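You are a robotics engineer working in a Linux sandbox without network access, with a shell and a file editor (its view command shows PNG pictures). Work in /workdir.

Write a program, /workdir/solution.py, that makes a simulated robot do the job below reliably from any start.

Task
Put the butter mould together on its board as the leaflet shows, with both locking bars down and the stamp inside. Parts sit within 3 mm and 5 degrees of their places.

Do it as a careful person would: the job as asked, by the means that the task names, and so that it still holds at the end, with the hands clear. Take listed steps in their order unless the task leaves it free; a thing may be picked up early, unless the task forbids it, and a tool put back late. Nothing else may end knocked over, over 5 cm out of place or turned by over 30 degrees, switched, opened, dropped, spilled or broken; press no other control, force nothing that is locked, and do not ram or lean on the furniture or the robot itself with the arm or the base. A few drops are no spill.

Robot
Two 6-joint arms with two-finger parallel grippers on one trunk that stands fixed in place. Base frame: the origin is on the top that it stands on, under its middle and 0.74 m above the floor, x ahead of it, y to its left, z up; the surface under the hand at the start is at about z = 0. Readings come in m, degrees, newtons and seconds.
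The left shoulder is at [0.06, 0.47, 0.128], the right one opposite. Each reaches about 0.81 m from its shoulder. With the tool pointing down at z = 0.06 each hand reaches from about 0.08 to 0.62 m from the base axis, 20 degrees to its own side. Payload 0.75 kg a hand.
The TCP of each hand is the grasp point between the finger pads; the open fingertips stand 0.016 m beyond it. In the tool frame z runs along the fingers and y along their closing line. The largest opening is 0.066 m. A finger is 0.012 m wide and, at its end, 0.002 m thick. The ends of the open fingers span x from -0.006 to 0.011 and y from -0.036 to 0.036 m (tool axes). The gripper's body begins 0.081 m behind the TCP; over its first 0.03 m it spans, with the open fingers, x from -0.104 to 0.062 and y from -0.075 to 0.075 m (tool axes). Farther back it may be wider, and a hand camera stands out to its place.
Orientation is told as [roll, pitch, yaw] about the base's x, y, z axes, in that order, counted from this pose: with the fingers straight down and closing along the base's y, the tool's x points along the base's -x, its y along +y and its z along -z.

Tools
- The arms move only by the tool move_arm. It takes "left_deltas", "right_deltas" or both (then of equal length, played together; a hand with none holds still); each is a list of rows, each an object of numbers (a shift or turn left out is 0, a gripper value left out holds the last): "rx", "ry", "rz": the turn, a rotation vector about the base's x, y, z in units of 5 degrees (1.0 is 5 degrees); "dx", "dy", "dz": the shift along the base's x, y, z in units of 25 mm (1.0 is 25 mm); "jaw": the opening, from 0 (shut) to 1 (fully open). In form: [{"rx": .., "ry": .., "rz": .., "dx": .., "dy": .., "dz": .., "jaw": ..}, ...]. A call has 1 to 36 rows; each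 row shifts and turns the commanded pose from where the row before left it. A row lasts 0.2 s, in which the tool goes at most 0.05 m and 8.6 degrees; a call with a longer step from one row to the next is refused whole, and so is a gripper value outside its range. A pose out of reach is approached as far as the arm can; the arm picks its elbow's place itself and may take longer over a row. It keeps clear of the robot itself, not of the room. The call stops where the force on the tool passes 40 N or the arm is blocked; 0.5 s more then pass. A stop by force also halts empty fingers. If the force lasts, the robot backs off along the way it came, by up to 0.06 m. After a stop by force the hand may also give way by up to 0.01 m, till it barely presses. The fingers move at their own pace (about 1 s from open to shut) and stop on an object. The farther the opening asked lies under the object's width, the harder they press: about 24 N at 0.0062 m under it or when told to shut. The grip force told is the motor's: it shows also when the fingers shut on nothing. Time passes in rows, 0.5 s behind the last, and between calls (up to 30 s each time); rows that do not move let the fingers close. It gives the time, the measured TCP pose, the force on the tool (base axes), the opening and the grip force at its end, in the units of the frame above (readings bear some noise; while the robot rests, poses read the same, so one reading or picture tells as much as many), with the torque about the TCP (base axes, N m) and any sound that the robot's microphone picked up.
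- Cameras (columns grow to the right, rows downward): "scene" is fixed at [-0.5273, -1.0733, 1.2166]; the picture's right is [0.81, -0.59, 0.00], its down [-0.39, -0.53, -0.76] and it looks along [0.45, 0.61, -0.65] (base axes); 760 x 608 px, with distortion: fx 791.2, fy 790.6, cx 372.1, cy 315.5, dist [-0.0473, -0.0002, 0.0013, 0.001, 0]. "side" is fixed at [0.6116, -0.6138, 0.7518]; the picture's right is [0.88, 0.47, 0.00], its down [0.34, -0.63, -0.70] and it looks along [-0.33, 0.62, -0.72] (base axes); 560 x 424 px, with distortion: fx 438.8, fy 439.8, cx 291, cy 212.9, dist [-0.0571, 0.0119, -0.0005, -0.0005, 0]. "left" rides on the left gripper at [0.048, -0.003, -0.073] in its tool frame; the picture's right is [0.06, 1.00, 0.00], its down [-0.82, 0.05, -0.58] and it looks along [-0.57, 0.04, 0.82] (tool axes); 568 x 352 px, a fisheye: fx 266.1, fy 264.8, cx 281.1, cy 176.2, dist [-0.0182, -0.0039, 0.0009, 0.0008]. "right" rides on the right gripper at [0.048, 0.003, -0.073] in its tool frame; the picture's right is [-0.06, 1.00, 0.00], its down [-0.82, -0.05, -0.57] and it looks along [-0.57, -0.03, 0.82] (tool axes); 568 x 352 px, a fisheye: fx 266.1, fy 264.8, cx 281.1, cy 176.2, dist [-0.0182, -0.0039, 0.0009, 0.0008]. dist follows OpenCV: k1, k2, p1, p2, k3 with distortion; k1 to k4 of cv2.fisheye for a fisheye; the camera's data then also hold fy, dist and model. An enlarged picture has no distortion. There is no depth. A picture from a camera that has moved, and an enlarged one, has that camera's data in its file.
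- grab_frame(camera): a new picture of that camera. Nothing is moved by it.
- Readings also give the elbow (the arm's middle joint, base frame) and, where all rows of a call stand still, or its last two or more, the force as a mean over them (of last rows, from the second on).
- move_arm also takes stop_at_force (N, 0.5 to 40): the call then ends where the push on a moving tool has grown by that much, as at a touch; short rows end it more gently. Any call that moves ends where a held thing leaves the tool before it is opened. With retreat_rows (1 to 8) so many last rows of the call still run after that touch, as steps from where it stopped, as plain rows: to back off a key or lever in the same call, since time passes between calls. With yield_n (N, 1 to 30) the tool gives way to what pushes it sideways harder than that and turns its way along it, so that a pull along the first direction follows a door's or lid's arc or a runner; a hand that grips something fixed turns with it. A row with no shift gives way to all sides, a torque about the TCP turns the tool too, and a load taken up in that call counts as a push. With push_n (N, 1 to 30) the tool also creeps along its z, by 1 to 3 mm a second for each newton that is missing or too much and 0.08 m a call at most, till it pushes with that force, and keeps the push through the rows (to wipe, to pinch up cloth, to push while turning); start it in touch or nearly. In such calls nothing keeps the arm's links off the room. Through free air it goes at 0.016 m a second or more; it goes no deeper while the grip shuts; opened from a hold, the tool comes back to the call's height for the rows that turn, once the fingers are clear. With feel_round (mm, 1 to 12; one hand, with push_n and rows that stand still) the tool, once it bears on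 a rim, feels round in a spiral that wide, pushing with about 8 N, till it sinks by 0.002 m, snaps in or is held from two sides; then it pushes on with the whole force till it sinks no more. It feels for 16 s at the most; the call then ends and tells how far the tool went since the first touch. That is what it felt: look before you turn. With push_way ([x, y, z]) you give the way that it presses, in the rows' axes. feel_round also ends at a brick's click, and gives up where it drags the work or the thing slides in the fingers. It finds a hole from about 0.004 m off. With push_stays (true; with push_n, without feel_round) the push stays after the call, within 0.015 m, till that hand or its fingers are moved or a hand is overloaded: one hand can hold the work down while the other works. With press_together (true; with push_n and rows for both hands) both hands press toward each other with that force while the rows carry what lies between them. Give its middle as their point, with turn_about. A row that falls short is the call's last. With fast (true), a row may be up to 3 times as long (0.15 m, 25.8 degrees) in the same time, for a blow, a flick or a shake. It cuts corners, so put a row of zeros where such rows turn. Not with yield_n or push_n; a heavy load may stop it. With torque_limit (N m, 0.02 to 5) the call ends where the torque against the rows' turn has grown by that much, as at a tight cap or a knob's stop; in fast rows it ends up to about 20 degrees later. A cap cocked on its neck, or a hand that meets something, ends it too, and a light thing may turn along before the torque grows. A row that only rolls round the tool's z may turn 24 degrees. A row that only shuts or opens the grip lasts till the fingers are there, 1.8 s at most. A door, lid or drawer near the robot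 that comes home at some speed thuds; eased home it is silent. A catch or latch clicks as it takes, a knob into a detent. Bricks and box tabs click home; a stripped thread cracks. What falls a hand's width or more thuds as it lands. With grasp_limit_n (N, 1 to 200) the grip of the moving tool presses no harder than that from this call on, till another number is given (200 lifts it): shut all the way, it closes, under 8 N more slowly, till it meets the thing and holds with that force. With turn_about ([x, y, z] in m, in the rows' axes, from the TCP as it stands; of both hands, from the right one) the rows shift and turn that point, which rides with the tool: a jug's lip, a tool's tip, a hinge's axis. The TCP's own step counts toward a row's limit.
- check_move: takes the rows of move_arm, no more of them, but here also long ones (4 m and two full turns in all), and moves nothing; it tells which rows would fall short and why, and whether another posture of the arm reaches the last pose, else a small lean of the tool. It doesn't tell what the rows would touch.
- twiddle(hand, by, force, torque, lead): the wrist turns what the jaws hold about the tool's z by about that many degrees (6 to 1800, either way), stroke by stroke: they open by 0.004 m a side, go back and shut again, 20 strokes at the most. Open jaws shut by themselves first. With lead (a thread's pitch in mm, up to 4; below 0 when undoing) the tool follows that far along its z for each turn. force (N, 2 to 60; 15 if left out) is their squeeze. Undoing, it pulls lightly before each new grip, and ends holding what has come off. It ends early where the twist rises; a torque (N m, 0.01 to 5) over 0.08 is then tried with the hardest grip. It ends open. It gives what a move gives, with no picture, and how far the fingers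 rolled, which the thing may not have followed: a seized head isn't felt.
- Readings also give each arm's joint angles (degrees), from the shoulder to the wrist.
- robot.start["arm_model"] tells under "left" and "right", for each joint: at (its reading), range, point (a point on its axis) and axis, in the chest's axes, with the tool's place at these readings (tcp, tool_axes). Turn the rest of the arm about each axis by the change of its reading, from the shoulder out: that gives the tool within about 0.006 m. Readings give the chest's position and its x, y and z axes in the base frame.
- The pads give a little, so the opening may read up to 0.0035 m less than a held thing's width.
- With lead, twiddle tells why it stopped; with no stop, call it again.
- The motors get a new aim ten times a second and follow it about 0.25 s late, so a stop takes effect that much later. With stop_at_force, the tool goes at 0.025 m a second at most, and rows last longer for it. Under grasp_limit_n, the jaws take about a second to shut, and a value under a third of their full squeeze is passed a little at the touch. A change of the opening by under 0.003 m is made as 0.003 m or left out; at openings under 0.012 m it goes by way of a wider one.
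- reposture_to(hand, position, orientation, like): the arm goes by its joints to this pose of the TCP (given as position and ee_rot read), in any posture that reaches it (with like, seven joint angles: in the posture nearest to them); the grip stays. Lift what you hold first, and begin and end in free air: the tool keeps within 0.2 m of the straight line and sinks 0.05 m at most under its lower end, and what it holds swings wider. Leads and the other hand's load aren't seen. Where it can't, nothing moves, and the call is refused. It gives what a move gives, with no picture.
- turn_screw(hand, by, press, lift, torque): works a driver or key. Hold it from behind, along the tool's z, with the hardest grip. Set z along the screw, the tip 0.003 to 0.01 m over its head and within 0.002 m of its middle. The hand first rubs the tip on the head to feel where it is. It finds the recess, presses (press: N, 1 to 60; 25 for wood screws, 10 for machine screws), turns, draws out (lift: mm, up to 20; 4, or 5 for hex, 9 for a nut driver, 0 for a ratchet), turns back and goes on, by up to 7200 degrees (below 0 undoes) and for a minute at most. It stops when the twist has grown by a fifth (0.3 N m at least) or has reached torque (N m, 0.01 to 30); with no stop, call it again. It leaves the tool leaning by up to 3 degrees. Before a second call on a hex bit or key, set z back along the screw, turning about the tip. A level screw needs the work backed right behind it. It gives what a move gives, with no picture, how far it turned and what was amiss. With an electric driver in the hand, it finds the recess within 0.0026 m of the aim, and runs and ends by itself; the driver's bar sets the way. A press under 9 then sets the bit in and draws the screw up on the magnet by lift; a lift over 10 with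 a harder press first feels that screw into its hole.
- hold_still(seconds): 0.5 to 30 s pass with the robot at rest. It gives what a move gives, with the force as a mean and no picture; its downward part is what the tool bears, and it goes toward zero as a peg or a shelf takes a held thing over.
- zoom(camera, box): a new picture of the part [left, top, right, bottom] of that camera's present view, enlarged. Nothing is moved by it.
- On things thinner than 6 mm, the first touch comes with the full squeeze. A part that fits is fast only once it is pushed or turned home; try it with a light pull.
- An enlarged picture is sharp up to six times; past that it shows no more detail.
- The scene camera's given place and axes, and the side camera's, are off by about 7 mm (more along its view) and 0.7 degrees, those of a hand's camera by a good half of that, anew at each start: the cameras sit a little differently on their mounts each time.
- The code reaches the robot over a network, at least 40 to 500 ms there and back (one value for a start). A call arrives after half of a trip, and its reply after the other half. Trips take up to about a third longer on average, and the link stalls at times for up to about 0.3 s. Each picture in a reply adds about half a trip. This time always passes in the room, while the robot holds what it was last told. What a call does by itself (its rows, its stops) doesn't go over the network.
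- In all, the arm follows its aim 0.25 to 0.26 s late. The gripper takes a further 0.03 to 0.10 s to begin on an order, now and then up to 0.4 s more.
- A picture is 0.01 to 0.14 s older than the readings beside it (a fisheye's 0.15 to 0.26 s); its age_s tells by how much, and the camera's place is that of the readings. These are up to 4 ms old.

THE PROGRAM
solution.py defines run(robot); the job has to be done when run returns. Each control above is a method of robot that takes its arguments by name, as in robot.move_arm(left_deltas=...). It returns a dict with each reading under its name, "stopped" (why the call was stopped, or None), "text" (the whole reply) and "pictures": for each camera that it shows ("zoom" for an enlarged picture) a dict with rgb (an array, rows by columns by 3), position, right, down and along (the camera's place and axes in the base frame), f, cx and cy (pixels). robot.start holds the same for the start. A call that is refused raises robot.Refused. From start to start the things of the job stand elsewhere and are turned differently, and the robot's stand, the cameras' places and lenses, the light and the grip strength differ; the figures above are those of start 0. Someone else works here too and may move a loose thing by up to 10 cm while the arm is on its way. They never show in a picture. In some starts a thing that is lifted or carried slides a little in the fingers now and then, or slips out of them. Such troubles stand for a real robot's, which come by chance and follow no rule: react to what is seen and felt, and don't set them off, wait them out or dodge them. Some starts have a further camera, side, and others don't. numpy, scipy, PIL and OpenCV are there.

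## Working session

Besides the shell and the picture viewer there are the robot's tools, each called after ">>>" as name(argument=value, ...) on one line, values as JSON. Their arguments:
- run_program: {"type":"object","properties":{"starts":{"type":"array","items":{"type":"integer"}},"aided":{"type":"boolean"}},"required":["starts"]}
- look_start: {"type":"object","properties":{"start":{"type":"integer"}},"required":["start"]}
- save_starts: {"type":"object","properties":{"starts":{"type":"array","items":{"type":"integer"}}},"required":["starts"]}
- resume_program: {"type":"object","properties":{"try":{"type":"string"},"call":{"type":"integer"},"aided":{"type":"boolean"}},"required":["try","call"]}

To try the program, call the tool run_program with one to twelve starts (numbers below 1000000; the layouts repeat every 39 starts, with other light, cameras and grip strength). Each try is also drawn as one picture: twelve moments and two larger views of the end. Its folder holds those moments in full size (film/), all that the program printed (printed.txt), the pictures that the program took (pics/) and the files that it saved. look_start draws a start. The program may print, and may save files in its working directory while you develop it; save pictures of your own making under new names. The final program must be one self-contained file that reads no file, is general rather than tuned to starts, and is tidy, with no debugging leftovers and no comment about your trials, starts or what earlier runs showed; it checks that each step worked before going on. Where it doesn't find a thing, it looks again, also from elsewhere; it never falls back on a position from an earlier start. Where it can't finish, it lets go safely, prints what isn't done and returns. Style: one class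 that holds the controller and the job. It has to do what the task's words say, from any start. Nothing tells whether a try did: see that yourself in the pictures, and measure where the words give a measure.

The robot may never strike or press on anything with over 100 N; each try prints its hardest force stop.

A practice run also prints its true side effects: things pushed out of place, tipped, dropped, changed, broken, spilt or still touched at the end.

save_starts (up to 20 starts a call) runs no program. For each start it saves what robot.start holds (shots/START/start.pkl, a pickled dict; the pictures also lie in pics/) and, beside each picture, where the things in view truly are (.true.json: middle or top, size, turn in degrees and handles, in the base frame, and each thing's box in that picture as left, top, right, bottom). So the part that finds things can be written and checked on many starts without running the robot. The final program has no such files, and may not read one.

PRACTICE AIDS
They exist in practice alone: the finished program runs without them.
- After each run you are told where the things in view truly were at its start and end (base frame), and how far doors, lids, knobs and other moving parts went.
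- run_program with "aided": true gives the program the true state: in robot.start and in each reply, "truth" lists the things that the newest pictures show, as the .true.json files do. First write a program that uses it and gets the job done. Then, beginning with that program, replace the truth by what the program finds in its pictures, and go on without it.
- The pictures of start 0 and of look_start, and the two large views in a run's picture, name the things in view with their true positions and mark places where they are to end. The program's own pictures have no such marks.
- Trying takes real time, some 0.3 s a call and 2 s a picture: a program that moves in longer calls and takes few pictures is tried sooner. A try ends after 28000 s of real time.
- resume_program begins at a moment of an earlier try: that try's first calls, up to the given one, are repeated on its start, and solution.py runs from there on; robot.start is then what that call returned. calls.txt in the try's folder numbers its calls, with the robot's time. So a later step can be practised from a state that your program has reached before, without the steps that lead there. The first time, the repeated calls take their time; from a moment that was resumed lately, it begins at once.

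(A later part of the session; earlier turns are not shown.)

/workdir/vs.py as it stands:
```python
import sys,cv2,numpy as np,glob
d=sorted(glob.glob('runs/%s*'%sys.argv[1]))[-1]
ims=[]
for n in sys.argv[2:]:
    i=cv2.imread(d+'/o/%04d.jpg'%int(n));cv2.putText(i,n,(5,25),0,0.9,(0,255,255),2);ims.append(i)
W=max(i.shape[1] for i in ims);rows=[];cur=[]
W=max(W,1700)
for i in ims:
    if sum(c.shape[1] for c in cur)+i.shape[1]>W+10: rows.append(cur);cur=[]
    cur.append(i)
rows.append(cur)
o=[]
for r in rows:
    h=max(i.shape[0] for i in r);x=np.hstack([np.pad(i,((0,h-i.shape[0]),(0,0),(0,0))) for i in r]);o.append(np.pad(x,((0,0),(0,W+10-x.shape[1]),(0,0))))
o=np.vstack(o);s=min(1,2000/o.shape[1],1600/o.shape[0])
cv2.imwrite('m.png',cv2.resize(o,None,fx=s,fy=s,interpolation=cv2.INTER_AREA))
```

```bash
cd /workdir; grep "PLAN" runs/013_start44/out.txt | cut -c1-120 | head -24; grep "PLAN\|grooves" runs/013_start41/out.txt | head -20| cut -c1-120; grep PLAN runs/013_start73/out.txt | cut -c1-120; awk '$1>=53 && $1<=95' runs/013_start46/sends.txt; awk '$1>=89 && $1<=94' runs/013_start46/out.txt | cut -c1-120
```

```text
  13   52 PLAN side left tilt 8 [ 0.  0. 41.] from [ 0.166 -0.023] to [0.351 0.014 0.014] 
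  62  164 PLAN side left tilt 0 [ 0.  0. 41.] from [0.388 0.384] to [0.22 0.04 0.  ] RELAY
  90  245 PLAN side right tilt 8 [ 0.  0. 41.] from [0.22  0.041] to [ 0.416 -0.025  0.014] 
 143  364 PLAN end right tilt 0 [ 0.  0. 38.] from [ 0.364 -0.252] to [ 0.352 -0.055  0.022] 
 200  485 PLAN end right tilt 0 [ 0.  0. 38.] from [ 0.138 -0.183] to [ 0.14 -0.04  0.  ] RELAY
 220  539 PLAN end right tilt 2 [ 2. -1. 40.] from [ 0.136 -0.18 ] to [ 0.14 -0.04  0.  ] RELAY
 230  568 PLAN end left tilt 8 [ 0.  0. 38.] from [ 0.139 -0.039] to [0.411 0.038 0.022] 
 286  677 PLAN bar right tilt 0 [ 0.  0. 25.] from [ 0.322 -0.361] to [ 0.335 -0.079  0.056] 
 347  804 PLAN bar right tilt 0 [ 0.  0. 25.] from [ 0.472 -0.236] to [0.22 0.   0.  ] RELAY
 382  883 PLAN bar right tilt 0 [ 0.  0. 25.] from [ 0.49  -0.227] to [0.22 0.   0.  ] RELAY
 417  970 PLAN bar right tilt 0 [ 0.  0. 25.] from [ 0.49  -0.227] to [0.22 0.   0.  ] RELAY
 453 1059 PLAN bar right tilt 0 [ 0.  0. 25.] from [ 0.49  -0.227] to [0.22 0.   0.  ] RELAY
 489 1151 PLAN bar right tilt 0 [ 0.  0. 25.] from [ 0.489 -0.227] to [0.22 0.   0.  ] RELAY
 514 1214 PLAN bar right tilt 0 [ 0.  0. 25.] from [ 0.489 -0.227] to [0.22 0.   0.  ] RELAY
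 549 1305 PLAN bar right tilt 0 [ 0.  0. 25.] from [ 0.488 -0.227] to [0.22 0.   0.  ] RELAY
 609 1464 PLAN bar right tilt 0 [ 0.  0. 25.] from [ 0.488 -0.227] to [0.22 0.   0.  ] RELAY
 669 1640 PLAN bar right tilt 0 [ 0.  0. 25.] from [ 0.488 -0.227] to [0.18 0.   0.  ] RELAY
 705 1731 PLAN bar right tilt 0 [ 0.  0. 25.] from [ 0.488 -0.227] to [0.18 0.   0.  ] RELAY
 765 1882 PLAN bar right tilt 0 [ 0.  0. 25.] from [ 0.487 -0.227] to [0.18 0.   0.  ] RELAY
 801 1973 PLAN bar right tilt 0 [ 0.  0. 25.] from [ 0.487 -0.227] to [0.18 0.   0.  ] RELAY
 861 2119 PLAN bar right tilt 0 [ 0.  0. 25.] from [ 0.486 -0.227] to [0.18 0.   0.  ] RELAY
 886 2178 PLAN bar right tilt 0 [ 0.  0. 25.] from [ 0.487 -0.227] to [0.18 0.   0.  ] RELAY
 945 2317 PLAN bar right tilt 0 [ 0.  0. 25.] from [ 0.486 -0.227] to [0.18 0.   0.  ] RELAY
1005 2467 PLAN bar right tilt 0 [ 0.  0. 25.] from [ 0.486 -0.228] to [0.18 0.   0.  ] RELAY
  13   50 PLAN side left tilt 0 [ 0.  0. 41.] from [0.352 0.281] to [0.36  0.045 0.014] 
  18   61 SAY Looking again: the side's grooves face the other way.
  30   83 PLAN side left tilt 0 [ 0.  0. 41.] from [0.352 0.281] to [0.36  0.045 0.014] 
  74  155 PLAN side left tilt 8 [ 0.  0. 41.] from [0.175 0.324] to [ 0.348 -0.03   0.014] 
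  78  164 SAY Looking again: the side's grooves face the other way.
  90  190 PLAN side left tilt 16 [ 0.  0. 41.] from [0.175 0.324] to [ 0.348 -0.03   0.014] 
 137  284 PLAN end right tilt 8 [ 0.  0. 38.] from [ 0.248 -0.29 ] to [0.299 0.016 0.022] 
 195  394 PLAN end right tilt 16 [ 0.  0. 38.] from [ 0.162 -0.232] to [ 0.41  -0.     0.022] 
 254  494 PLAN bar right tilt 8 [ 0.  0. 25.] from [ 0.378 -0.339] to [0.272 0.02  0.056] 
 497  892 PLAN bar right tilt 24 [ 0.  0. 25.] from [ 0.252 -0.16 ] to [ 0.437 -0.004  0.056] 
 518  933 PLAN bar right tilt 24 [ 0.  0. 25.] from [ 0.138 -0.675] to [ 0.436 -0.004  0.056] 
 531  961 PLAN bar left tilt 24 [ 0.  0. 25.] from [0.611 0.584] to [ 0.435 -0.004  0.056] 
 545  988 PLAN bar right tilt 16 [ 0.  0. 25.] from [ 0.126 -0.675] to [ 0.435 -0.004  0.056] 
 559 1018 PLAN bar right tilt 24 [ 0.  0. 25.] from [ 0.139 -0.675] to [ 0.436 -0.004  0.056] 
 572 1044 PLAN bar right tilt 24 [ 0.  0. 25.] from [ 0.139 -0.675] to [ 0.436 -0.004  0.056] 
 588 1075 PLAN bar right tilt 24 [ 0.  0. 25.] from [ 0.139 -0.675] to [ 0.436 -0.004  0.056] 
 604 1106 PLAN bar right tilt 24 [ 0.  0. 25.] from [ 0.134 -0.675] to [ 0.436 -0.004  0.056] 
 620 1136 PLAN bar right tilt 24 [ 0.  0. 25.] from [ 0.139 -0.675] to [ 0.436 -0.004  0.056] 
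 636 1165 PLAN bar right tilt 24 [ 0.  0. 25.] from [ 0.12  -0.674] to [ 0.436 -0.004  0.056] 
 649 1190 PLAN bar right tilt 24 [ 0.  0. 25.] from [ 0.141 -0.674] to [ 0.436 -0.003  0.056] 
  13   58 PLAN side right tilt 8 [ 0.  0. 41.] from [ 0.317 -0.227] to [0.306 0.013 0.014] 
  56  144 PLAN side left tilt 16 [ 0.  0. 41.] from [ 0.043 -0.114] to [0.287 0.088 0.014] 
 107  276 PLAN end left tilt 0 [ 0.  0. 38.] from [0.287 0.305] to [0.243 0.037 0.022] 
 160  391 PLAN end left tilt 0 [ 0.  0. 38.] from [0.306 0.222] to [0.351 0.065 0.022] 
 209  489 PLAN bar left tilt 0 [ 0.  0. 25.] from [0.054 0.173] to [0.217 0.03  0.056] 
 251  578 PLAN bar left tilt 16 [ 0.  0. 25.] from [-0.027  0.135] to [0.377 0.072 0.056] 
 474 1067 PLAN stamp right tilt 16 [ 0.  0. 73.] from [ 0.145 -0.306] to [0.297 0.05  0.022] 
54 l 16 -24.8 -7.18 1.11 1.08 11.22 -1.43 -17.49 20.3 -20.6 0.5 0.64 -4.42 1.4 2.2 -0.8 0.0465
56 l 12 -0.1 0.13 -0.39 0.11 0.12 0.2 -34.22 42.27 -37.42 -0.57 -2.79 -8.31 0.6 2.1 -0.4 0.0315
58 l 13 -0.07 0.02 -0.05 0.0 0.02 0.04 -50.78 66.58 -47.29 -1.62 -15.09 -12.7 0.1 2.6 -0.3 0.0315
59 l 1 -0.06 0.13 -0.26 -0.02 0.15 -0.14 -50.55 66.46 -47.21 -1.59 -15.1 -12.37 1.0 1.9 -0.9 0.0416
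60 l 4 -0.01 -1.2 -3.63 -0.08 4.48 0.66 -50.78 64.3 -44.54 -1.22 -16.06 -13.1 -0.1 0.6 -1.2 0.0416
71 l 12 -9.95 26.1 -31.12 -0.09 5.81 4.12 -28.39 83.1 -97.46 0.11 16.12 12.96 -0.6 -0.8 0.9 0.0465
73 l 4 0.04 3.15 0.99 -0.13 -3.06 -0.63 -28.24 83.33 -101.91 -0.56 20.38 13.63 0.6 0.2 1.1 0.0315
75 l 5 -0.06 3.88 3.19 0.05 -6.8 -0.75 -28.33 81.85 -104.86 -0.99 24.61 14.67 0.0 -0.4 -0.7 0.0315
76 l 1 -0.13 0.05 0.02 -0.05 0.34 0.01 -28.38 80.63 -104.93 -0.68 24.62 14.43 -1.8 -2.2 -0.5 0.0315
77 l 1 -0.06 -0.01 -0.03 -0.01 0.26 -0.13 -28.37 80.59 -105.61 -0.53 24.67 14.54 1.1 0.0 -1.2 0.0315
78 l 1 -0.01 -0.07 -0.06 0.05 -0.38 0.05 -28.28 80.68 -105.45 -0.51 24.92 14.54 -0.8 -2.2 0.2 0.0154
79 l 4 -0.04 -1.99 -4.07 0.14 6.6 0.5 -28.18 81.53 -104.03 -0.34 22.17 14.3 -0.6 0.4 -2.6 0.0154
82 l 19 0.4 -1.42 -13.7 0.11 15.4 1.1 7.77 51.4 -39.12 -0.23 -15.6 10.34 0.0 0.3 -2.7 0.0154
85 l 24 0.01 -0.07 -0.02 -0.01 -0.01 0.01 44.03 17.79 28.59 -0.08 -53.5 6.53 -0.6 0.0 -2.8 0.0154
90 l 1 0.03 -0.01 -0.18 -0.01 0.09 0.04 44.8 15.71 32.98 -1.06 -57.34 4.41 -0.8 -1.0 -2.6 0.0154
91 l 1 -0.02 -0.25 0.11 0.02 -0.37 -0.05 45.57 13.77 37.83 -1.97 -60.87 2.27 -2.2 -3.1 -0.3 0.0154
92 l 1 0.01 -0.01 -0.0 0.0 0.01 0.01 46.21 12.06 41.54 -2.63 -64.07 0.08 -1.4 -2.9 -0.1 0.0154
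93 l 1 0.01 -0.01 -0.0 0.0 0.01 0.01 46.85 10.34 45.25 -3.29 -67.28 -2.12 -1.7 -3.1 -0.9 0.0154
94 l 1 0.01 -0.02 0.02 -0.02 0.02 -0.09 47.49 8.62 48.95 -3.91 -70.51 -4.2 -1.4 -2.4 -0.6 0.0154
95 l 1 0.0 -0.0 -0.02 0.0 0.02 0.0 48.14 6.87 52.71 -4.57 -73.75 -6.38 -0.8 -2.5 -1.1 0.0154
  89  181   look l 4 d [  0.02  -0.18   0.14 |  0.14  -0.04  -0.05] grip [ -0.07   0.03   0.02 |  0.03   0.08   0.01] bo
  89  181    step side to 14 [  2.40 324.16 108.26 | -0.30  -0.49 -37.06] load 0.0 
  90  184    step side to 14 [  1.93 324.20 109.27 | -0.27  -0.39 -37.07] load 0.0 
  91  185    step side to 14 [  1.03 324.77 110.50 | -0.22   0.13 -37.06] load 1.1 
  92  187    step side to 14 [  1.02 324.67 110.60 | -0.22   0.13 -37.06] load 0.2 
  93  189    step side to 14 [  1.02 324.57 110.70 | -0.22   0.13 -37.06] load -0.6 
  94  190    step side to 14 [  1.12 324.47 110.80 | -0.22   0.12 -36.96] load -0.3 
```

View /workdir/runs/013_start46/film.png

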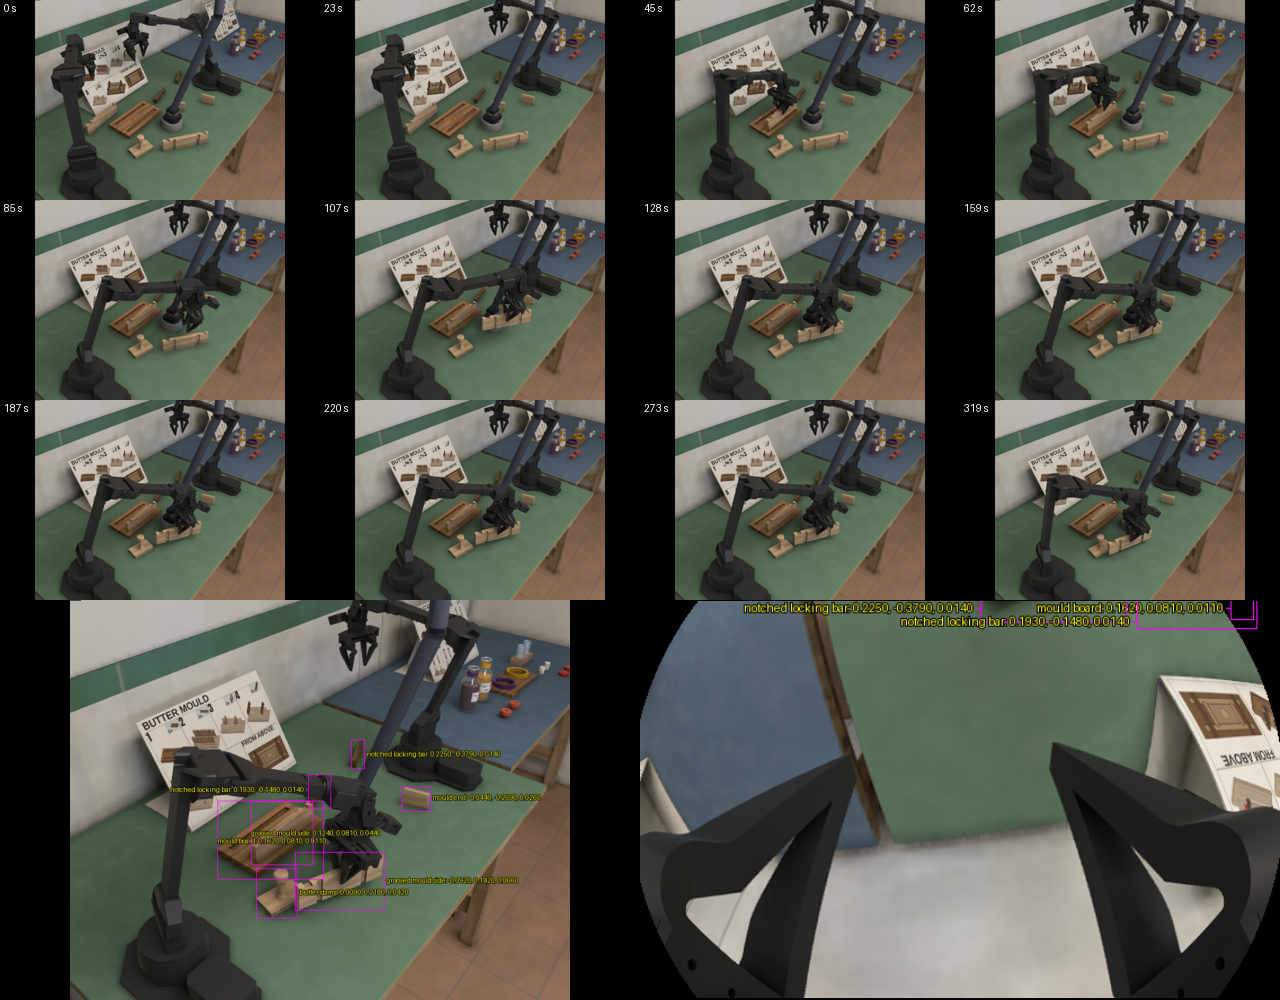

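```bash
cd /workdir; awk '$1>=268 && $1<=312' runs/013_start73/out.txt | cut -c1-135; grep "WORK\|RELEASE" runs/013_start73/out.txt | tail -12 | cut -c1-100;  awk '$1>=200 && $1<=224' runs/013_start44/out.txt | cut -c1-175; python3 vs.py 013_start44 209; cp m.png m0.png
```

```text
 268  619   look l 4 d [ -0.16   0.59  -1.34 |  0.14   0.32  -0.03] grip [  0.30   0.06  -0.01 |  0.13  -0.05   0.00] bo0.97 en0.89 en0
 268  619    step bar to 17 [  1.61  -0.12  29.93 |  0.39   6.05   0.18] load 0.0 
 269  622    step bar to 17 [  1.71  -1.37  25.74 |  0.31   6.04   0.21] load 0.0 
 270  623    step bar to 17 [  1.63  -2.03  21.13 |  0.10   6.12   0.37] load -0.2 
 271  625    step bar to 17 [  1.03  -2.37  18.83 |  0.10   6.12   0.47] load -0.1 
 272  627    step bar to 17 [  1.94  -0.39  15.35 |  0.12   6.03   0.37] load 0.8 
 273  628    step bar to 17 [  1.32   0.24  15.36 |  0.22   6.14   0.13] load -0.7 
 273  628    step bar to 15 [  1.32   0.24  15.36 |  0.22   6.14   0.13] load -0.7 
 273  628    step bar to 12 [  1.32   0.24  15.36 |  0.22   6.14   0.13] load -0.7 
 274  630    step bar to 12 [  0.96  -0.16  13.46 |  0.22   6.04   0.23] load -0.8 
 275  632    step bar to 12 [  0.62  -0.01  12.56 |  0.32   5.95   0.20] load 0.3 
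 276  634    step bar to 12 [ -0.56  -0.39  10.46 |  0.33   5.85   0.20] load -0.7 
 276  634    step bar to 9.500 [ -0.56  -0.39  10.46 |  0.33   5.85   0.20] load -0.7 
 277  637    step bar to 9.500 [ -0.73  -0.50  10.15 |  0.03   5.61   0.61] load 0.7 
 278  639    step bar to 9.500 [  0.32   0.28   9.68 |  0.20   5.13   0.18] load -0.5 
 278  639    step bar to 7.500 [  0.32   0.28   9.68 |  0.20   5.13   0.18] load -0.5 
 279  642    step bar to 7.500 [ -0.75  -0.55   8.25 | -0.19   5.49   0.00] load 0.4 
 280  644    step bar to 7.500 [  0.13  -0.58   7.06 | -0.25   5.19  -0.06] load -0.5 
 280  644    step bar to 4.500 [  0.13  -0.58   7.06 | -0.25   5.19  -0.06] load -0.5 
 281  646    step bar to 4.500 [  0.35   0.44   3.10 | -0.10   4.29   0.11] load -0.7 
 282  649    step bar to 4.500 [  0.34   0.51   2.91 |  0.01   4.10   0.08] load -1.5 
 283  651    step bar to 4.500 [  0.10   0.18   2.41 |  0.02   4.00   0.08] load -0.5 
 284  652    step bar to 4.500 [ -0.09   0.23   2.41 |  0.02   4.00   0.08] load -0.8 
 284  652    step bar to 0 [ -0.09   0.23   2.41 |  0.02   4.00   0.08] load -0.8 
 285  655    step bar to 0 [ -0.22  -0.23   1.32 |  0.20   1.49   0.21] load -0.4 
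 286  656    step bar to 0 [ -0.29  -0.30  -0.54 | -0.31   0.53   0.30] load -0.4 
 287  659    step bar to 0 [ -0.65  -0.03  -0.92 | -0.19   0.34   0.17] load 3.8 
 287  659 WORK bar True calls 19
 290  664   look l 2 d [  0.16  -0.21   0.81 | -0.21  -0.09   0.01] grip [  0.07  -0.28  -0.96 | -0.03   0.54  -0.27] bo1.00 en0.98 ba*
 298  683   look l 4 d [ -0.09  -0.08  -0.03 |  0.12  -0.00   0.03] grip [  0.06   0.36   1.15 |  0.30  -1.16   0.22] bo0.99 en1.00 ba*
 298  683    step bar to 17 [ -1.42   1.16  29.42 | -0.20   4.83  -0.21] load 0.0 
 299  686    step bar to 17 [  0.13  -1.20  25.83 | -0.03   5.56  -0.40] load 0.0 
 300  687    step bar to 17 [  1.71  -0.03  19.85 | -0.05   5.76  -0.31] load 0.3 
 301  689    step bar to 17 [  1.03  -0.74  18.94 | -0.17   5.95  -0.18] load -0.1 
 302  691    step bar to 17 [  1.06  -0.65  17.84 | -0.19   6.15  -0.08] load 0.4 
 302  691    step bar to 15 [  1.06  -0.65  17.84 | -0.19   6.15  -0.08] load 0.4 
 303  693    step bar to 15 [  1.50  -0.55  16.15 | -0.19   6.15   0.02] load 0.9 
 304  696    step bar to 15 [  2.17  -0.19  14.55 | -0.18   6.05   0.02] load 0.4 
 305  697    step bar to 15 [  2.27   0.05  14.86 | -0.08   5.96  -0.02] load 0.0 
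 306  699    step bar to 15 [  1.96  -0.03  15.06 |  0.07   6.08   0.31] load -0.7 
 307  701    step bar to 15 [  0.81  -0.73  15.54 | -0.05   6.17   0.45] load -0.9 
 307  701    step bar to 12 [  0.81  -0.73  15.54 | -0.05   6.17   0.45] load -0.9 
 308  703    step bar to 12 [  0.18  -0.88  13.24 | -0.18   5.95   0.02] load -1.2 
 309  706    step bar to 12 [ -0.20  -0.97  11.65 | -0.17   5.85   0.02] load -0.2 
 309  706    step bar to 9.500 [ -0.20  -0.97  11.65 | -0.17   5.85   0.02] load -0.2 
 310  709    step bar to 9.500 [ -0.56  -1.05  11.33 | -0.54   5.82  -0.04] load 0.5 
 311  711    step bar to 9.500 [  0.49   0.51   9.27 | -0.04   5.26   0.09] load 0.0 
 311  711    step bar to 7.500 [  0.49   0.51   9.27 | -0.04   5.26   0.09] load 0.0 
 312  714    step bar to 7.500 [  0.20   0.27   7.48 |  0.09   5.07  -0.04] load 0.3 
 312  714    step bar to 4.500 [  0.20   0.27   7.48 |  0.09   5.07  -0.04] load 0.3 
 243  561 WORK bar True calls 17
 246  567 RELEASE [ -1.01  -0.20   0.02 | -0.20   0.05   0.10] [-1.2  2.5 12.1] board [296.9  50.8]
 287  659 WORK bar True calls 19
 319  732 WORK bar True calls 21
 345  793 WORK bar True calls 16
 374  857 WORK bar True calls 18
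 405  925 WORK bar True calls 21
 436  990 WORK bar True calls 21
 466 1051 WORK bar True calls 20
 469 1058 RELEASE [ -1.12  -1.02  -0.68 | -0.88   0.87  -0.35] [-1.7  2.2  6.7] board [296.5  50.6]
 521 1156 WORK stamp True calls 27
 524 1160 RELEASE [  0.08   0.47  -0.24 |  0.17   0.27  -0.30] [ 0.  -0.1 10. ] board [296.6  51.5]
 200  479   look r 2 d [  0.25   0.11   1.10 | -0.06  -0.06   0.00]  bo0.99 si0.92 si0.97 en0.97 ba1.00 en1.00
 200  485 PLAN end right tilt 0 [ 0.  0. 38.] from [ 0.138 -0.183] to [ 0.14 -0.04  0.  ] RELAY
 202  495   look r 1 d [ -2.66   2.51  -1.54 |  0.41  -0.06  -0.04]  bo1.00 en1.00
 204  498   look r 1 d [ -0.49  -0.05   0.58 | -0.03   0.11  -0.01]  bo1.00 en1.00
 209  507   look r 2 d [  0.00   0.00   0.00 |  0.00   0.00   0.00] grip [ -2.56  -0.81  -2.81 | -1.09   1.14  -0.23] en*0.46 bo0.83
 209  507 SAY Looking again: the end is not where it was.
 220  534 SCAN sssllrrxxx lost [] bo(381,-9,57) en(136,-180,-0) ba(322,-361,2) st(350,222,74) ba(473,-237,118)
 220  539 PLAN end right tilt 2 [ 2. -1. 40.] from [ 0.136 -0.18 ] to [ 0.14 -0.04  0.  ] RELAY
 223  556   look r 2 d [  3.66  -1.68  -2.33 |  0.71   0.17  -0.20] grip [ -0.26   0.07  -2.76 | -0.03  -0.18   0.16] bo1.00 en*0.45 si0.93 en0.25
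```

View /workdir/m0.png

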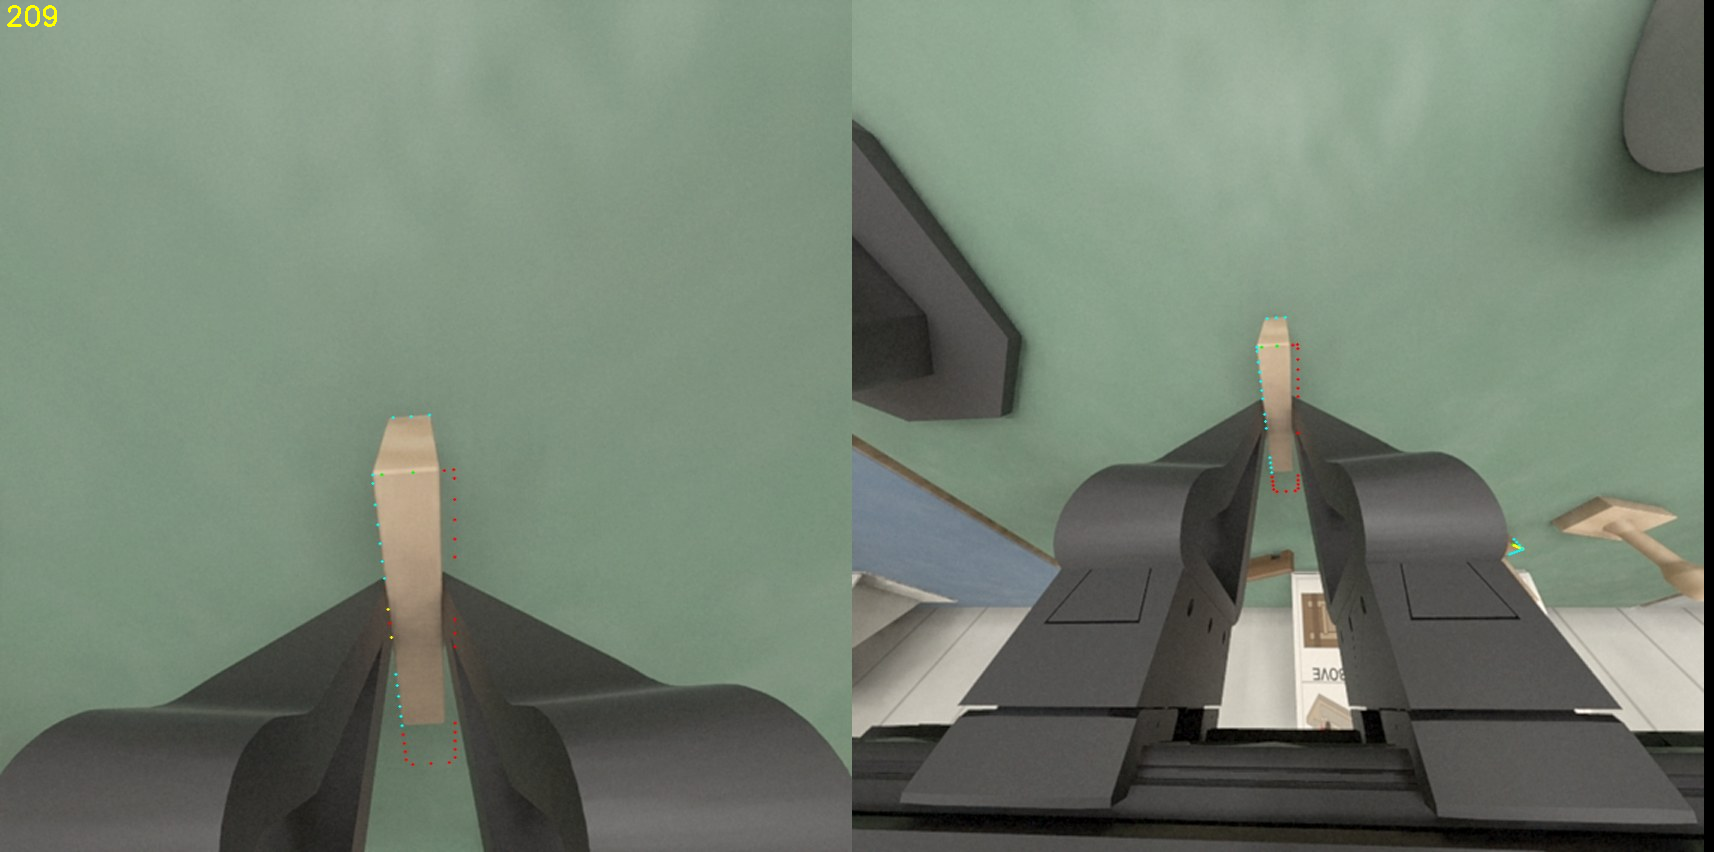

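```bash
cd /workdir; head -8 runs/013_start41/out.txt | cut -c1-220; grep -n SCAN runs/013_start41/out.txt | head -3 | cut -c1-200; python3 - <<'EOF'
import cv2,numpy as np
a=cv2.imread('runs/013_start41/o/0013.jpg'); print(a.shape)
b=cv2.imread('runs/013_start41/o/0018.jpg')
cv2.imwrite('m.png',np.hstack([a[:620],cv2.resize(b,(620,620))]))
EOF
```

```text
  12   46 SCAN sssllrrxxx lost [] bo(354,8,-9) en(161,-232,-2) en(248,-291,-4) ba(252,-161,153) si(176,325,-113) si(352,281,-99) ba(378,-340,172) st(465,314,113)
  13   50 PLAN side left tilt 0 [ 0.  0. 41.] from [0.352 0.281] to [0.36  0.045 0.014] 
  16   59   look l 1 d [  3.85  -1.27   0.58 | -0.33  -0.29  -0.05]  si0.73 si0.90 st1.00
  18   61   look l 1 d [  0.17  -0.08   0.17 |  0.02   0.03  -0.08]  si0.52 si0.87 st0.96
  18   61 SAY Looking again: the side's grooves face the other way.
  30   83 SCAN sssllrrxxx lost [] bo(354,8,-9) en(161,-232,-2) en(248,-291,-4) ba(252,-161,153) si(175,324,-113) si(352,281,81) ba(378,-339,172) st(465,314,113)
  30   83 PLAN side left tilt 0 [ 0.  0. 41.] from [0.352 0.281] to [0.36  0.045 0.014] 
  32   91   look l 1 d [ -0.41   4.10  -1.28 |  0.98  -0.07  -0.10]  bo1.00 si0.60 si1.00 st0.98
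1:  12   46 SCAN sssllrrxxx lost [] bo(354,8,-9) en(161,-232,-2) en(248,-291,-4) ba(252,-161,153) si(176,325,-113) si(352,281,-99) ba(378,-340,172) st(465,314,113)
6:  30   83 SCAN sssllrrxxx lost [] bo(354,8,-9) en(161,-232,-2) en(248,-291,-4) ba(252,-161,153) si(175,324,-113) si(352,281,81) ba(378,-339,172) st(465,314,113)
40:  90  190 SCAN sssllrrxxx lost [] bo(353,8,-9) en(161,-232,-2) en(248,-290,-4) ba(252,-161,153) si(175,324,67) ba(378,-339,172) st(465,314,113)[ WARN:0@0.011] global loadsave.cpp:275 findDecoder imread_('runs/013_start41/o/0013.jpg'): can't open/read file: check file path/integrity
Traceback (most recent call last):
  File "<stdin>", line 2, in <module>
AttributeError: 'NoneType' object has no attribute 'shape'
```

View /workdir/m.png

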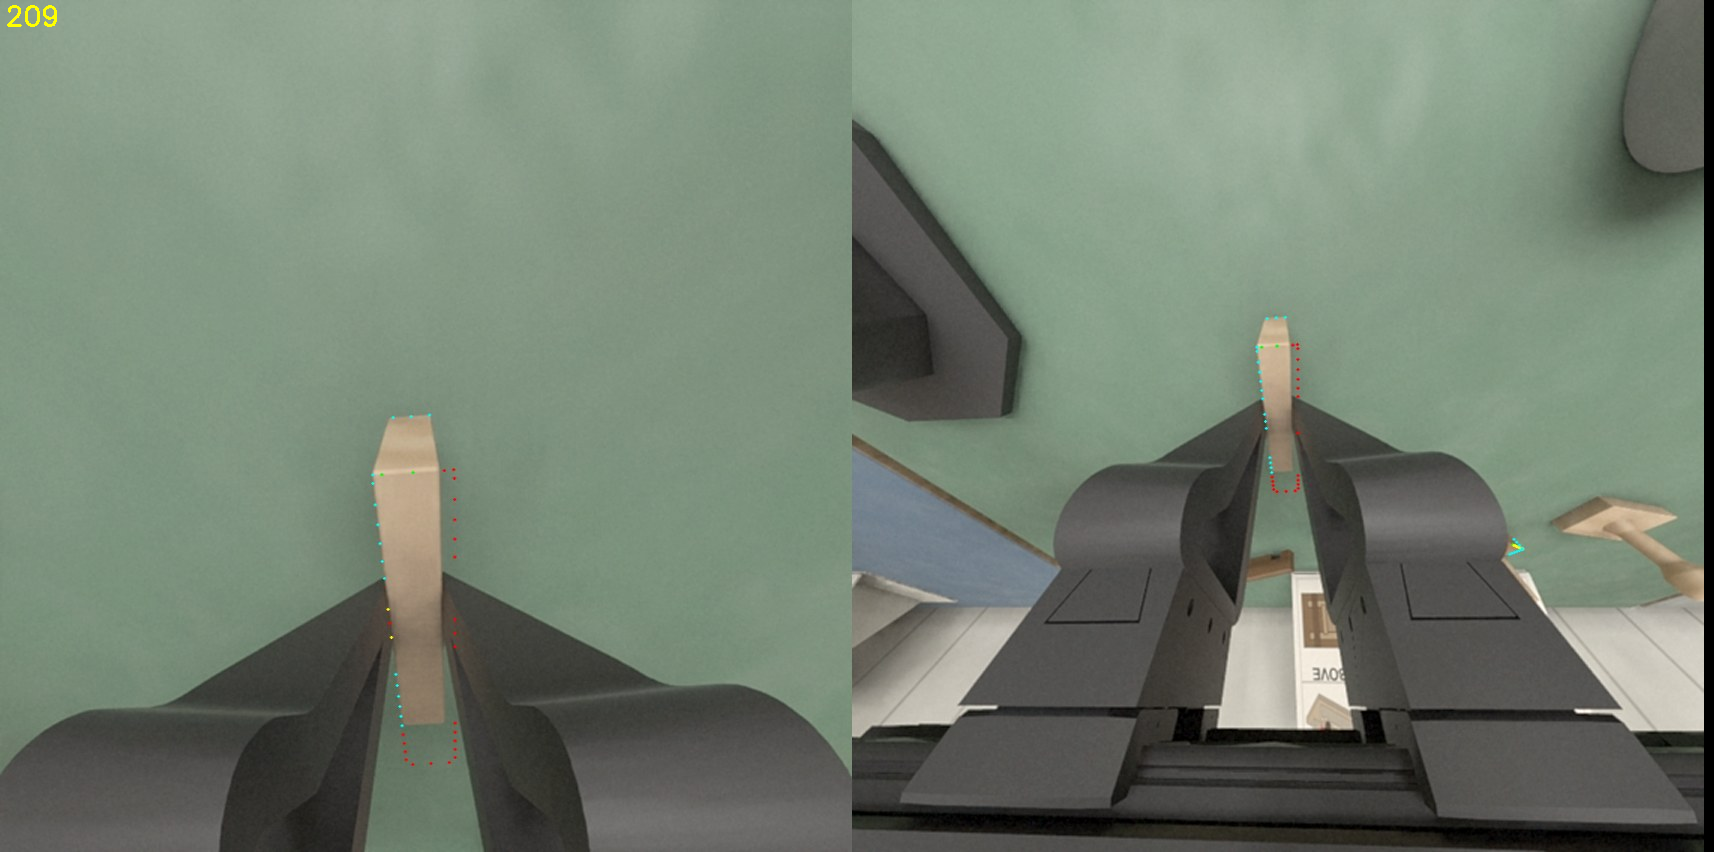

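```bash
cd /workdir && wc -l src/*.py && cat src/a_head.py src/b_init.py
```

```text
  163 src/a_head.py
   30 src/b_init.py
  253 src/c_vision.py
  224 src/d_motion.py
   94 src/dev.py
   46 src/dev_exp1.py
   66 src/dev_exp2.py
   13 src/dev_exp3.py
   20 src/dev_exp4.py
   41 src/e_look.py
  165 src/f_survey.py
   78 src/g_job.py
  184 src/h_act.py
 1377 total
"""Puts the butter mould together: sides, ends, locking bars and stamp, in the leaflet's order.

The parts are found and followed by fitting their edges to the pictures. The same fit tells where
each hand truly is, so the arms' readings only have to bridge the short way between two looks.
A pose is a 4 x 4 matrix. A part's origin is the middle of its bottom, x its length, y its thickness.
"""
import itertools
from types import SimpleNamespace

import cv2
import numpy as np
from scipy.spatial.transform import Rotation

MM = 0.001
DEG = np.pi / 180
DOWN = np.diag([-1.0, 1.0, -1.0, 1.0])

# Size (length, thickness, height) and cut-outs (x, y and z ranges) of the parts, in mm.
SHAPES = {
    "board": ((250, 130, 22), [((-105.6, 105.6), (s * 29.4, s * 46.6), (14, 22)) for s in (-1, 1)]),
    "side": ((210, 16, 60), [cut for s in (-1, 1) for cut in (
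        ((s * 49.4, s * 62.6), (3, 8), (0, 60)), ((s * 74.4, s * 91.6), (-8, 8), (52, 60)))]),
    "end": ((69, 12, 52), []),
    "bar": ((128, 16, 28), [((s * 29.4, s * 46.6), (-8, 8), (0, 10)) for s in (-1, 1)]),
    "stamp": ((97, 58, 14), []),
}
STAMP_HANDLE = [(13, 14, 20), (9, 20, 62), (16, 62, 84)]  # radius, from and to, in mm
BEVEL, KNOB_BEVEL = 0.8 * MM, 6 * MM
# Places on the board, in the leaflet's order: x, y, z in mm and the turn in degrees.
PLACES = {
    "side": [(0, -38, 14, 0), (0, 38, 14, 180)],
    "end": [(-56, 0, 22, 90), (56, 0, 22, 90)],
    "bar": [(-83, 0, 56, 90), (83, 0, 56, 90)],
    "stamp": [(0, 0, 22, 0)],
}
# Height of the grip on the part and its width there, in mm.
GRIP_HEIGHT = {"side": 41, "end": 38, "bar": 25, "stamp": 73}
GRIP_WIDTH = {"side": 16, "end": 12, "bar": 16, "stamp": 32}
# The way into a place: height and shift toward the leading end in mm, and tilt in degrees. One end
# enters first with room to spare and is then brought up to its wall, which lines up the other end.
ENTRIES = {
    "side": [(14, -1.8, 2.2), (9.5, -1.8, 2.2), (7, 1.0, 2.2), (4, 1.0, 1.8), (0, 0, 0)],
    "end": [(58.5, -1.4, 7), (53.5, -1.4, 7), (50, 1.3, 7), (45, 1.3, 7), (36, 0, 0), (0, 0, 0)],
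    "bar": [(17, 1.0, 6), (15, 1.0, 6), (12, -1.0, 6), (9.5, 0.8, 5), (7.5, 0.8, 5), (4.5, -0.8, 4), (0, 0, 0)],
    "stamp": [(58, -1.2, 7), (53, -1.2, 7), (50.5, 1.0, 7), (45, 1.0, 6), (36, 0, 0), (0, 0, 0)],
}
# Sideways shifts, in mm, by which a part that rests on a rim feels for the opening.
SEARCH = (0, 0, 0, 0.9, 0.9, -0.9, -0.9, 1.7, 1.7, -1.7, -1.7)

TABLE_COLOUR = (0.8, 1.0, 0.795)  # red, green and blue under white light
LEAFLET_LEAN = 30 * DEG
LEAFLET_FOOT = (420 * MM, 193 * MM)
# The map of the table on which things are searched for.
CELL = 4 * MM
MAP_X, MAP_Y = np.arange(-0.5, 0.85, CELL), np.arange(-0.7, 0.7, CELL)

FULL_OPENING = 66 * MM
UPPER_ARM, FOREARM, HAND = 0.306, 0.300, 0.200
# How far, either way, a joint's command can move before friction lets the joint follow.
PLAY = np.array([0.18, 0.5, 0.25, 0.1, 0.05, 0.35]) * DEG
STIFFNESS = 1.4 / MM  # N for each m by which the command lies beyond a touch
# Boxes (low and high corner, in mm) round the hand's body, in the tool frame.
HAND_BOXES = [((-30, -75, -111), (30, 75, -78)), ((-125, -25, -150), (-30, 25, -85)), ((30, -25, -105), (72, 25, -60)),
              ((-14, -45, -78), (20, 45, -38)), ((-30, -35, -230), (30, 35, -111))]
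FINGER_POINTS = np.array([(x, s * y, z) for x in (-6, 8) for s in (-1, 1) for y, z in ((15, 16), (28, -12))]) * MM
# Outline of a finger: x, the distance outward from its pad, and z, in mm.
FINGER_OUTLINE = [(10.8, 16.6, -15), (6, 1.1, 16), (6, 0, 16), (-4, 0, 16), (-9.5, 0, -35)]
# Parts of a hand camera's picture to enlarge, as shares of its width and height.
WIDE, NEAR = (0, 0, 1, 1), (0.176, 0, 0.824, 0.5)


class Record(SimpleNamespace):
    """Named fields; two records are the same only if they are one object."""
    __eq__, __ne__, __hash__ = object.__eq__, object.__ne__, object.__hash__


def pose(xyz=(0, 0, 0), turn=(0, 0, 0)):
    T = np.eye(4)
    T[:3, :3] = Rotation.from_rotvec(turn).as_matrix()
    T[:3, 3] = xyz
    return T


def upright(x, y, z, yaw):
    return pose((x, y, z), (0, 0, yaw))


def yaw_of(T):
    return np.arctan2(T[1, 0], T[0, 0])


def inv(T):
    out = np.eye(4)
    out[:3, :3] = T[:3, :3].T
    out[:3, 3] = -T[:3, :3].T @ T[:3, 3]
    return out


def carry(T, points):
    return points @ T[:3, :3].T + T[:3, 3]


def gap(A, B):
    """Shift and turn from pose A to pose B, in the axes of A."""
    D = inv(A) @ B
    return np.r_[D[:3, 3], Rotation.from_matrix(D[:3, :3]).as_rotvec()]


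def twist(A, B):
    """Shift and turn from pose A to pose B, in the base's axes."""
    return np.r_[B[:3, 3] - A[:3, 3], Rotation.from_matrix(B[:3, :3] @ A[:3, :3].T).as_rotvec()]


def twisted(T, move):
    out = pose(turn=move[3:]) @ T
    out[:3, 3] = T[:3, 3] + move[:3]
    return out


def raised(T, height):
    return pose((0, 0, height)) @ T


def spread(shift, turn):
    """Six numbers in m and radians from shifts in mm and turns in degrees."""
    return np.r_[np.broadcast_to(shift, 3) * MM, np.broadcast_to(turn, 3) * DEG]


def unit(v):
    return v / (np.linalg.norm(v, axis=-1, keepdims=True) + 1e-12)


def lattice(*axes):
    return np.stack(np.meshgrid(*axes, indexing="ij"), -1).reshape(-1, len(axes))


def box_points(low, high, step):
    return lattice(*[np.linspace(a, b, int(np.ceil((b - a) / step)) + 1) for a, b in zip(low, high)])


def without(things, others):
    return [thing for thing in things if thing not in others]


def share_of(mask, region):
    return (mask & region).sum() / max(region.sum(), 1)


def sample(image, uv, outside=0.0):
    """The picture's values at the pixels uv, of any shape."""
    flat = uv.reshape(-1, 2).astype(np.float32)
    padded = np.resize(flat, (len(flat) // 1024 + 1, 1024, 2))
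    values = cv2.remap(image, padded, None, cv2.INTER_LINEAR, borderValue=outside)
    return values.reshape((-1,) + image.shape[2:])[:len(flat)].reshape(uv.shape[:-1] + image.shape[2:])


def camera_pose(picture):
    u, _, vt = np.linalg.svd(np.array([picture["right"], picture["down"], picture["along"]]).T)
    T = pose(picture["position"])
    T[:3, :3] = u @ vt
    return T


class MouldBuilder:
    def __init__(self, robot):
        self.robot = robot
        self.models = {kind: self.build_model(kind) for kind in SHAPES}
        self.hand_points = np.vstack([box_points(low, high, 30) for low, high in HAND_BOXES]) * MM
        self.board = Record(kind="board", T=np.eye(4), seat=None)
        self.lost = [self.board] + [Record(kind=kind, T=None, seat=None) for kind in PLACES for _ in PLACES[kind]]
        self.parts, self.leaflet, self.wall = [], None, None
        self.fixed = [self.new_eye(name) for name in ("scene", "side") if name in robot.start["pictures"]]
        self.arms = [self.new_arm(name) for name in ("left", "right")]
        self.take_readings(robot.start)

    def new_eye(self, name):
        """A camera, with the gains that take out its colour cast."""
        first = self.robot.start["pictures"][name]
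        rgb = cv2.GaussianBlur(first["rgb"].astype(np.float32), (0, 0), 1.5)
        r, g, b = cv2.split(rgb)
        table = (g > 50) & (g > 1.03 * r) & (2 * g > 1.15 * (r + b))
        gains = TABLE_COLOUR / np.median(rgb[table] / g[table, None], axis=0) if table.sum() > 500 else np.ones(3)
        return Record(name=name, T=camera_pose(first), first=first, gains=gains, doubt=spread(8, 0.8))

    def new_arm(self, name):
        start = self.robot.start
        read = self.read_pose(start, name)
        shoulder = np.add(start["chest position"], start["arm_model"][name]["point"][1])
        eye = self.new_eye(name)
        return Record(name=name, shoulder=shoulder, read=read, aim=read, eye=eye, held=None, grip=None,
                               mount=inv(read) @ eye.T, bias=np.zeros(12), slack=np.zeros(6),
                               last_look=None)
```

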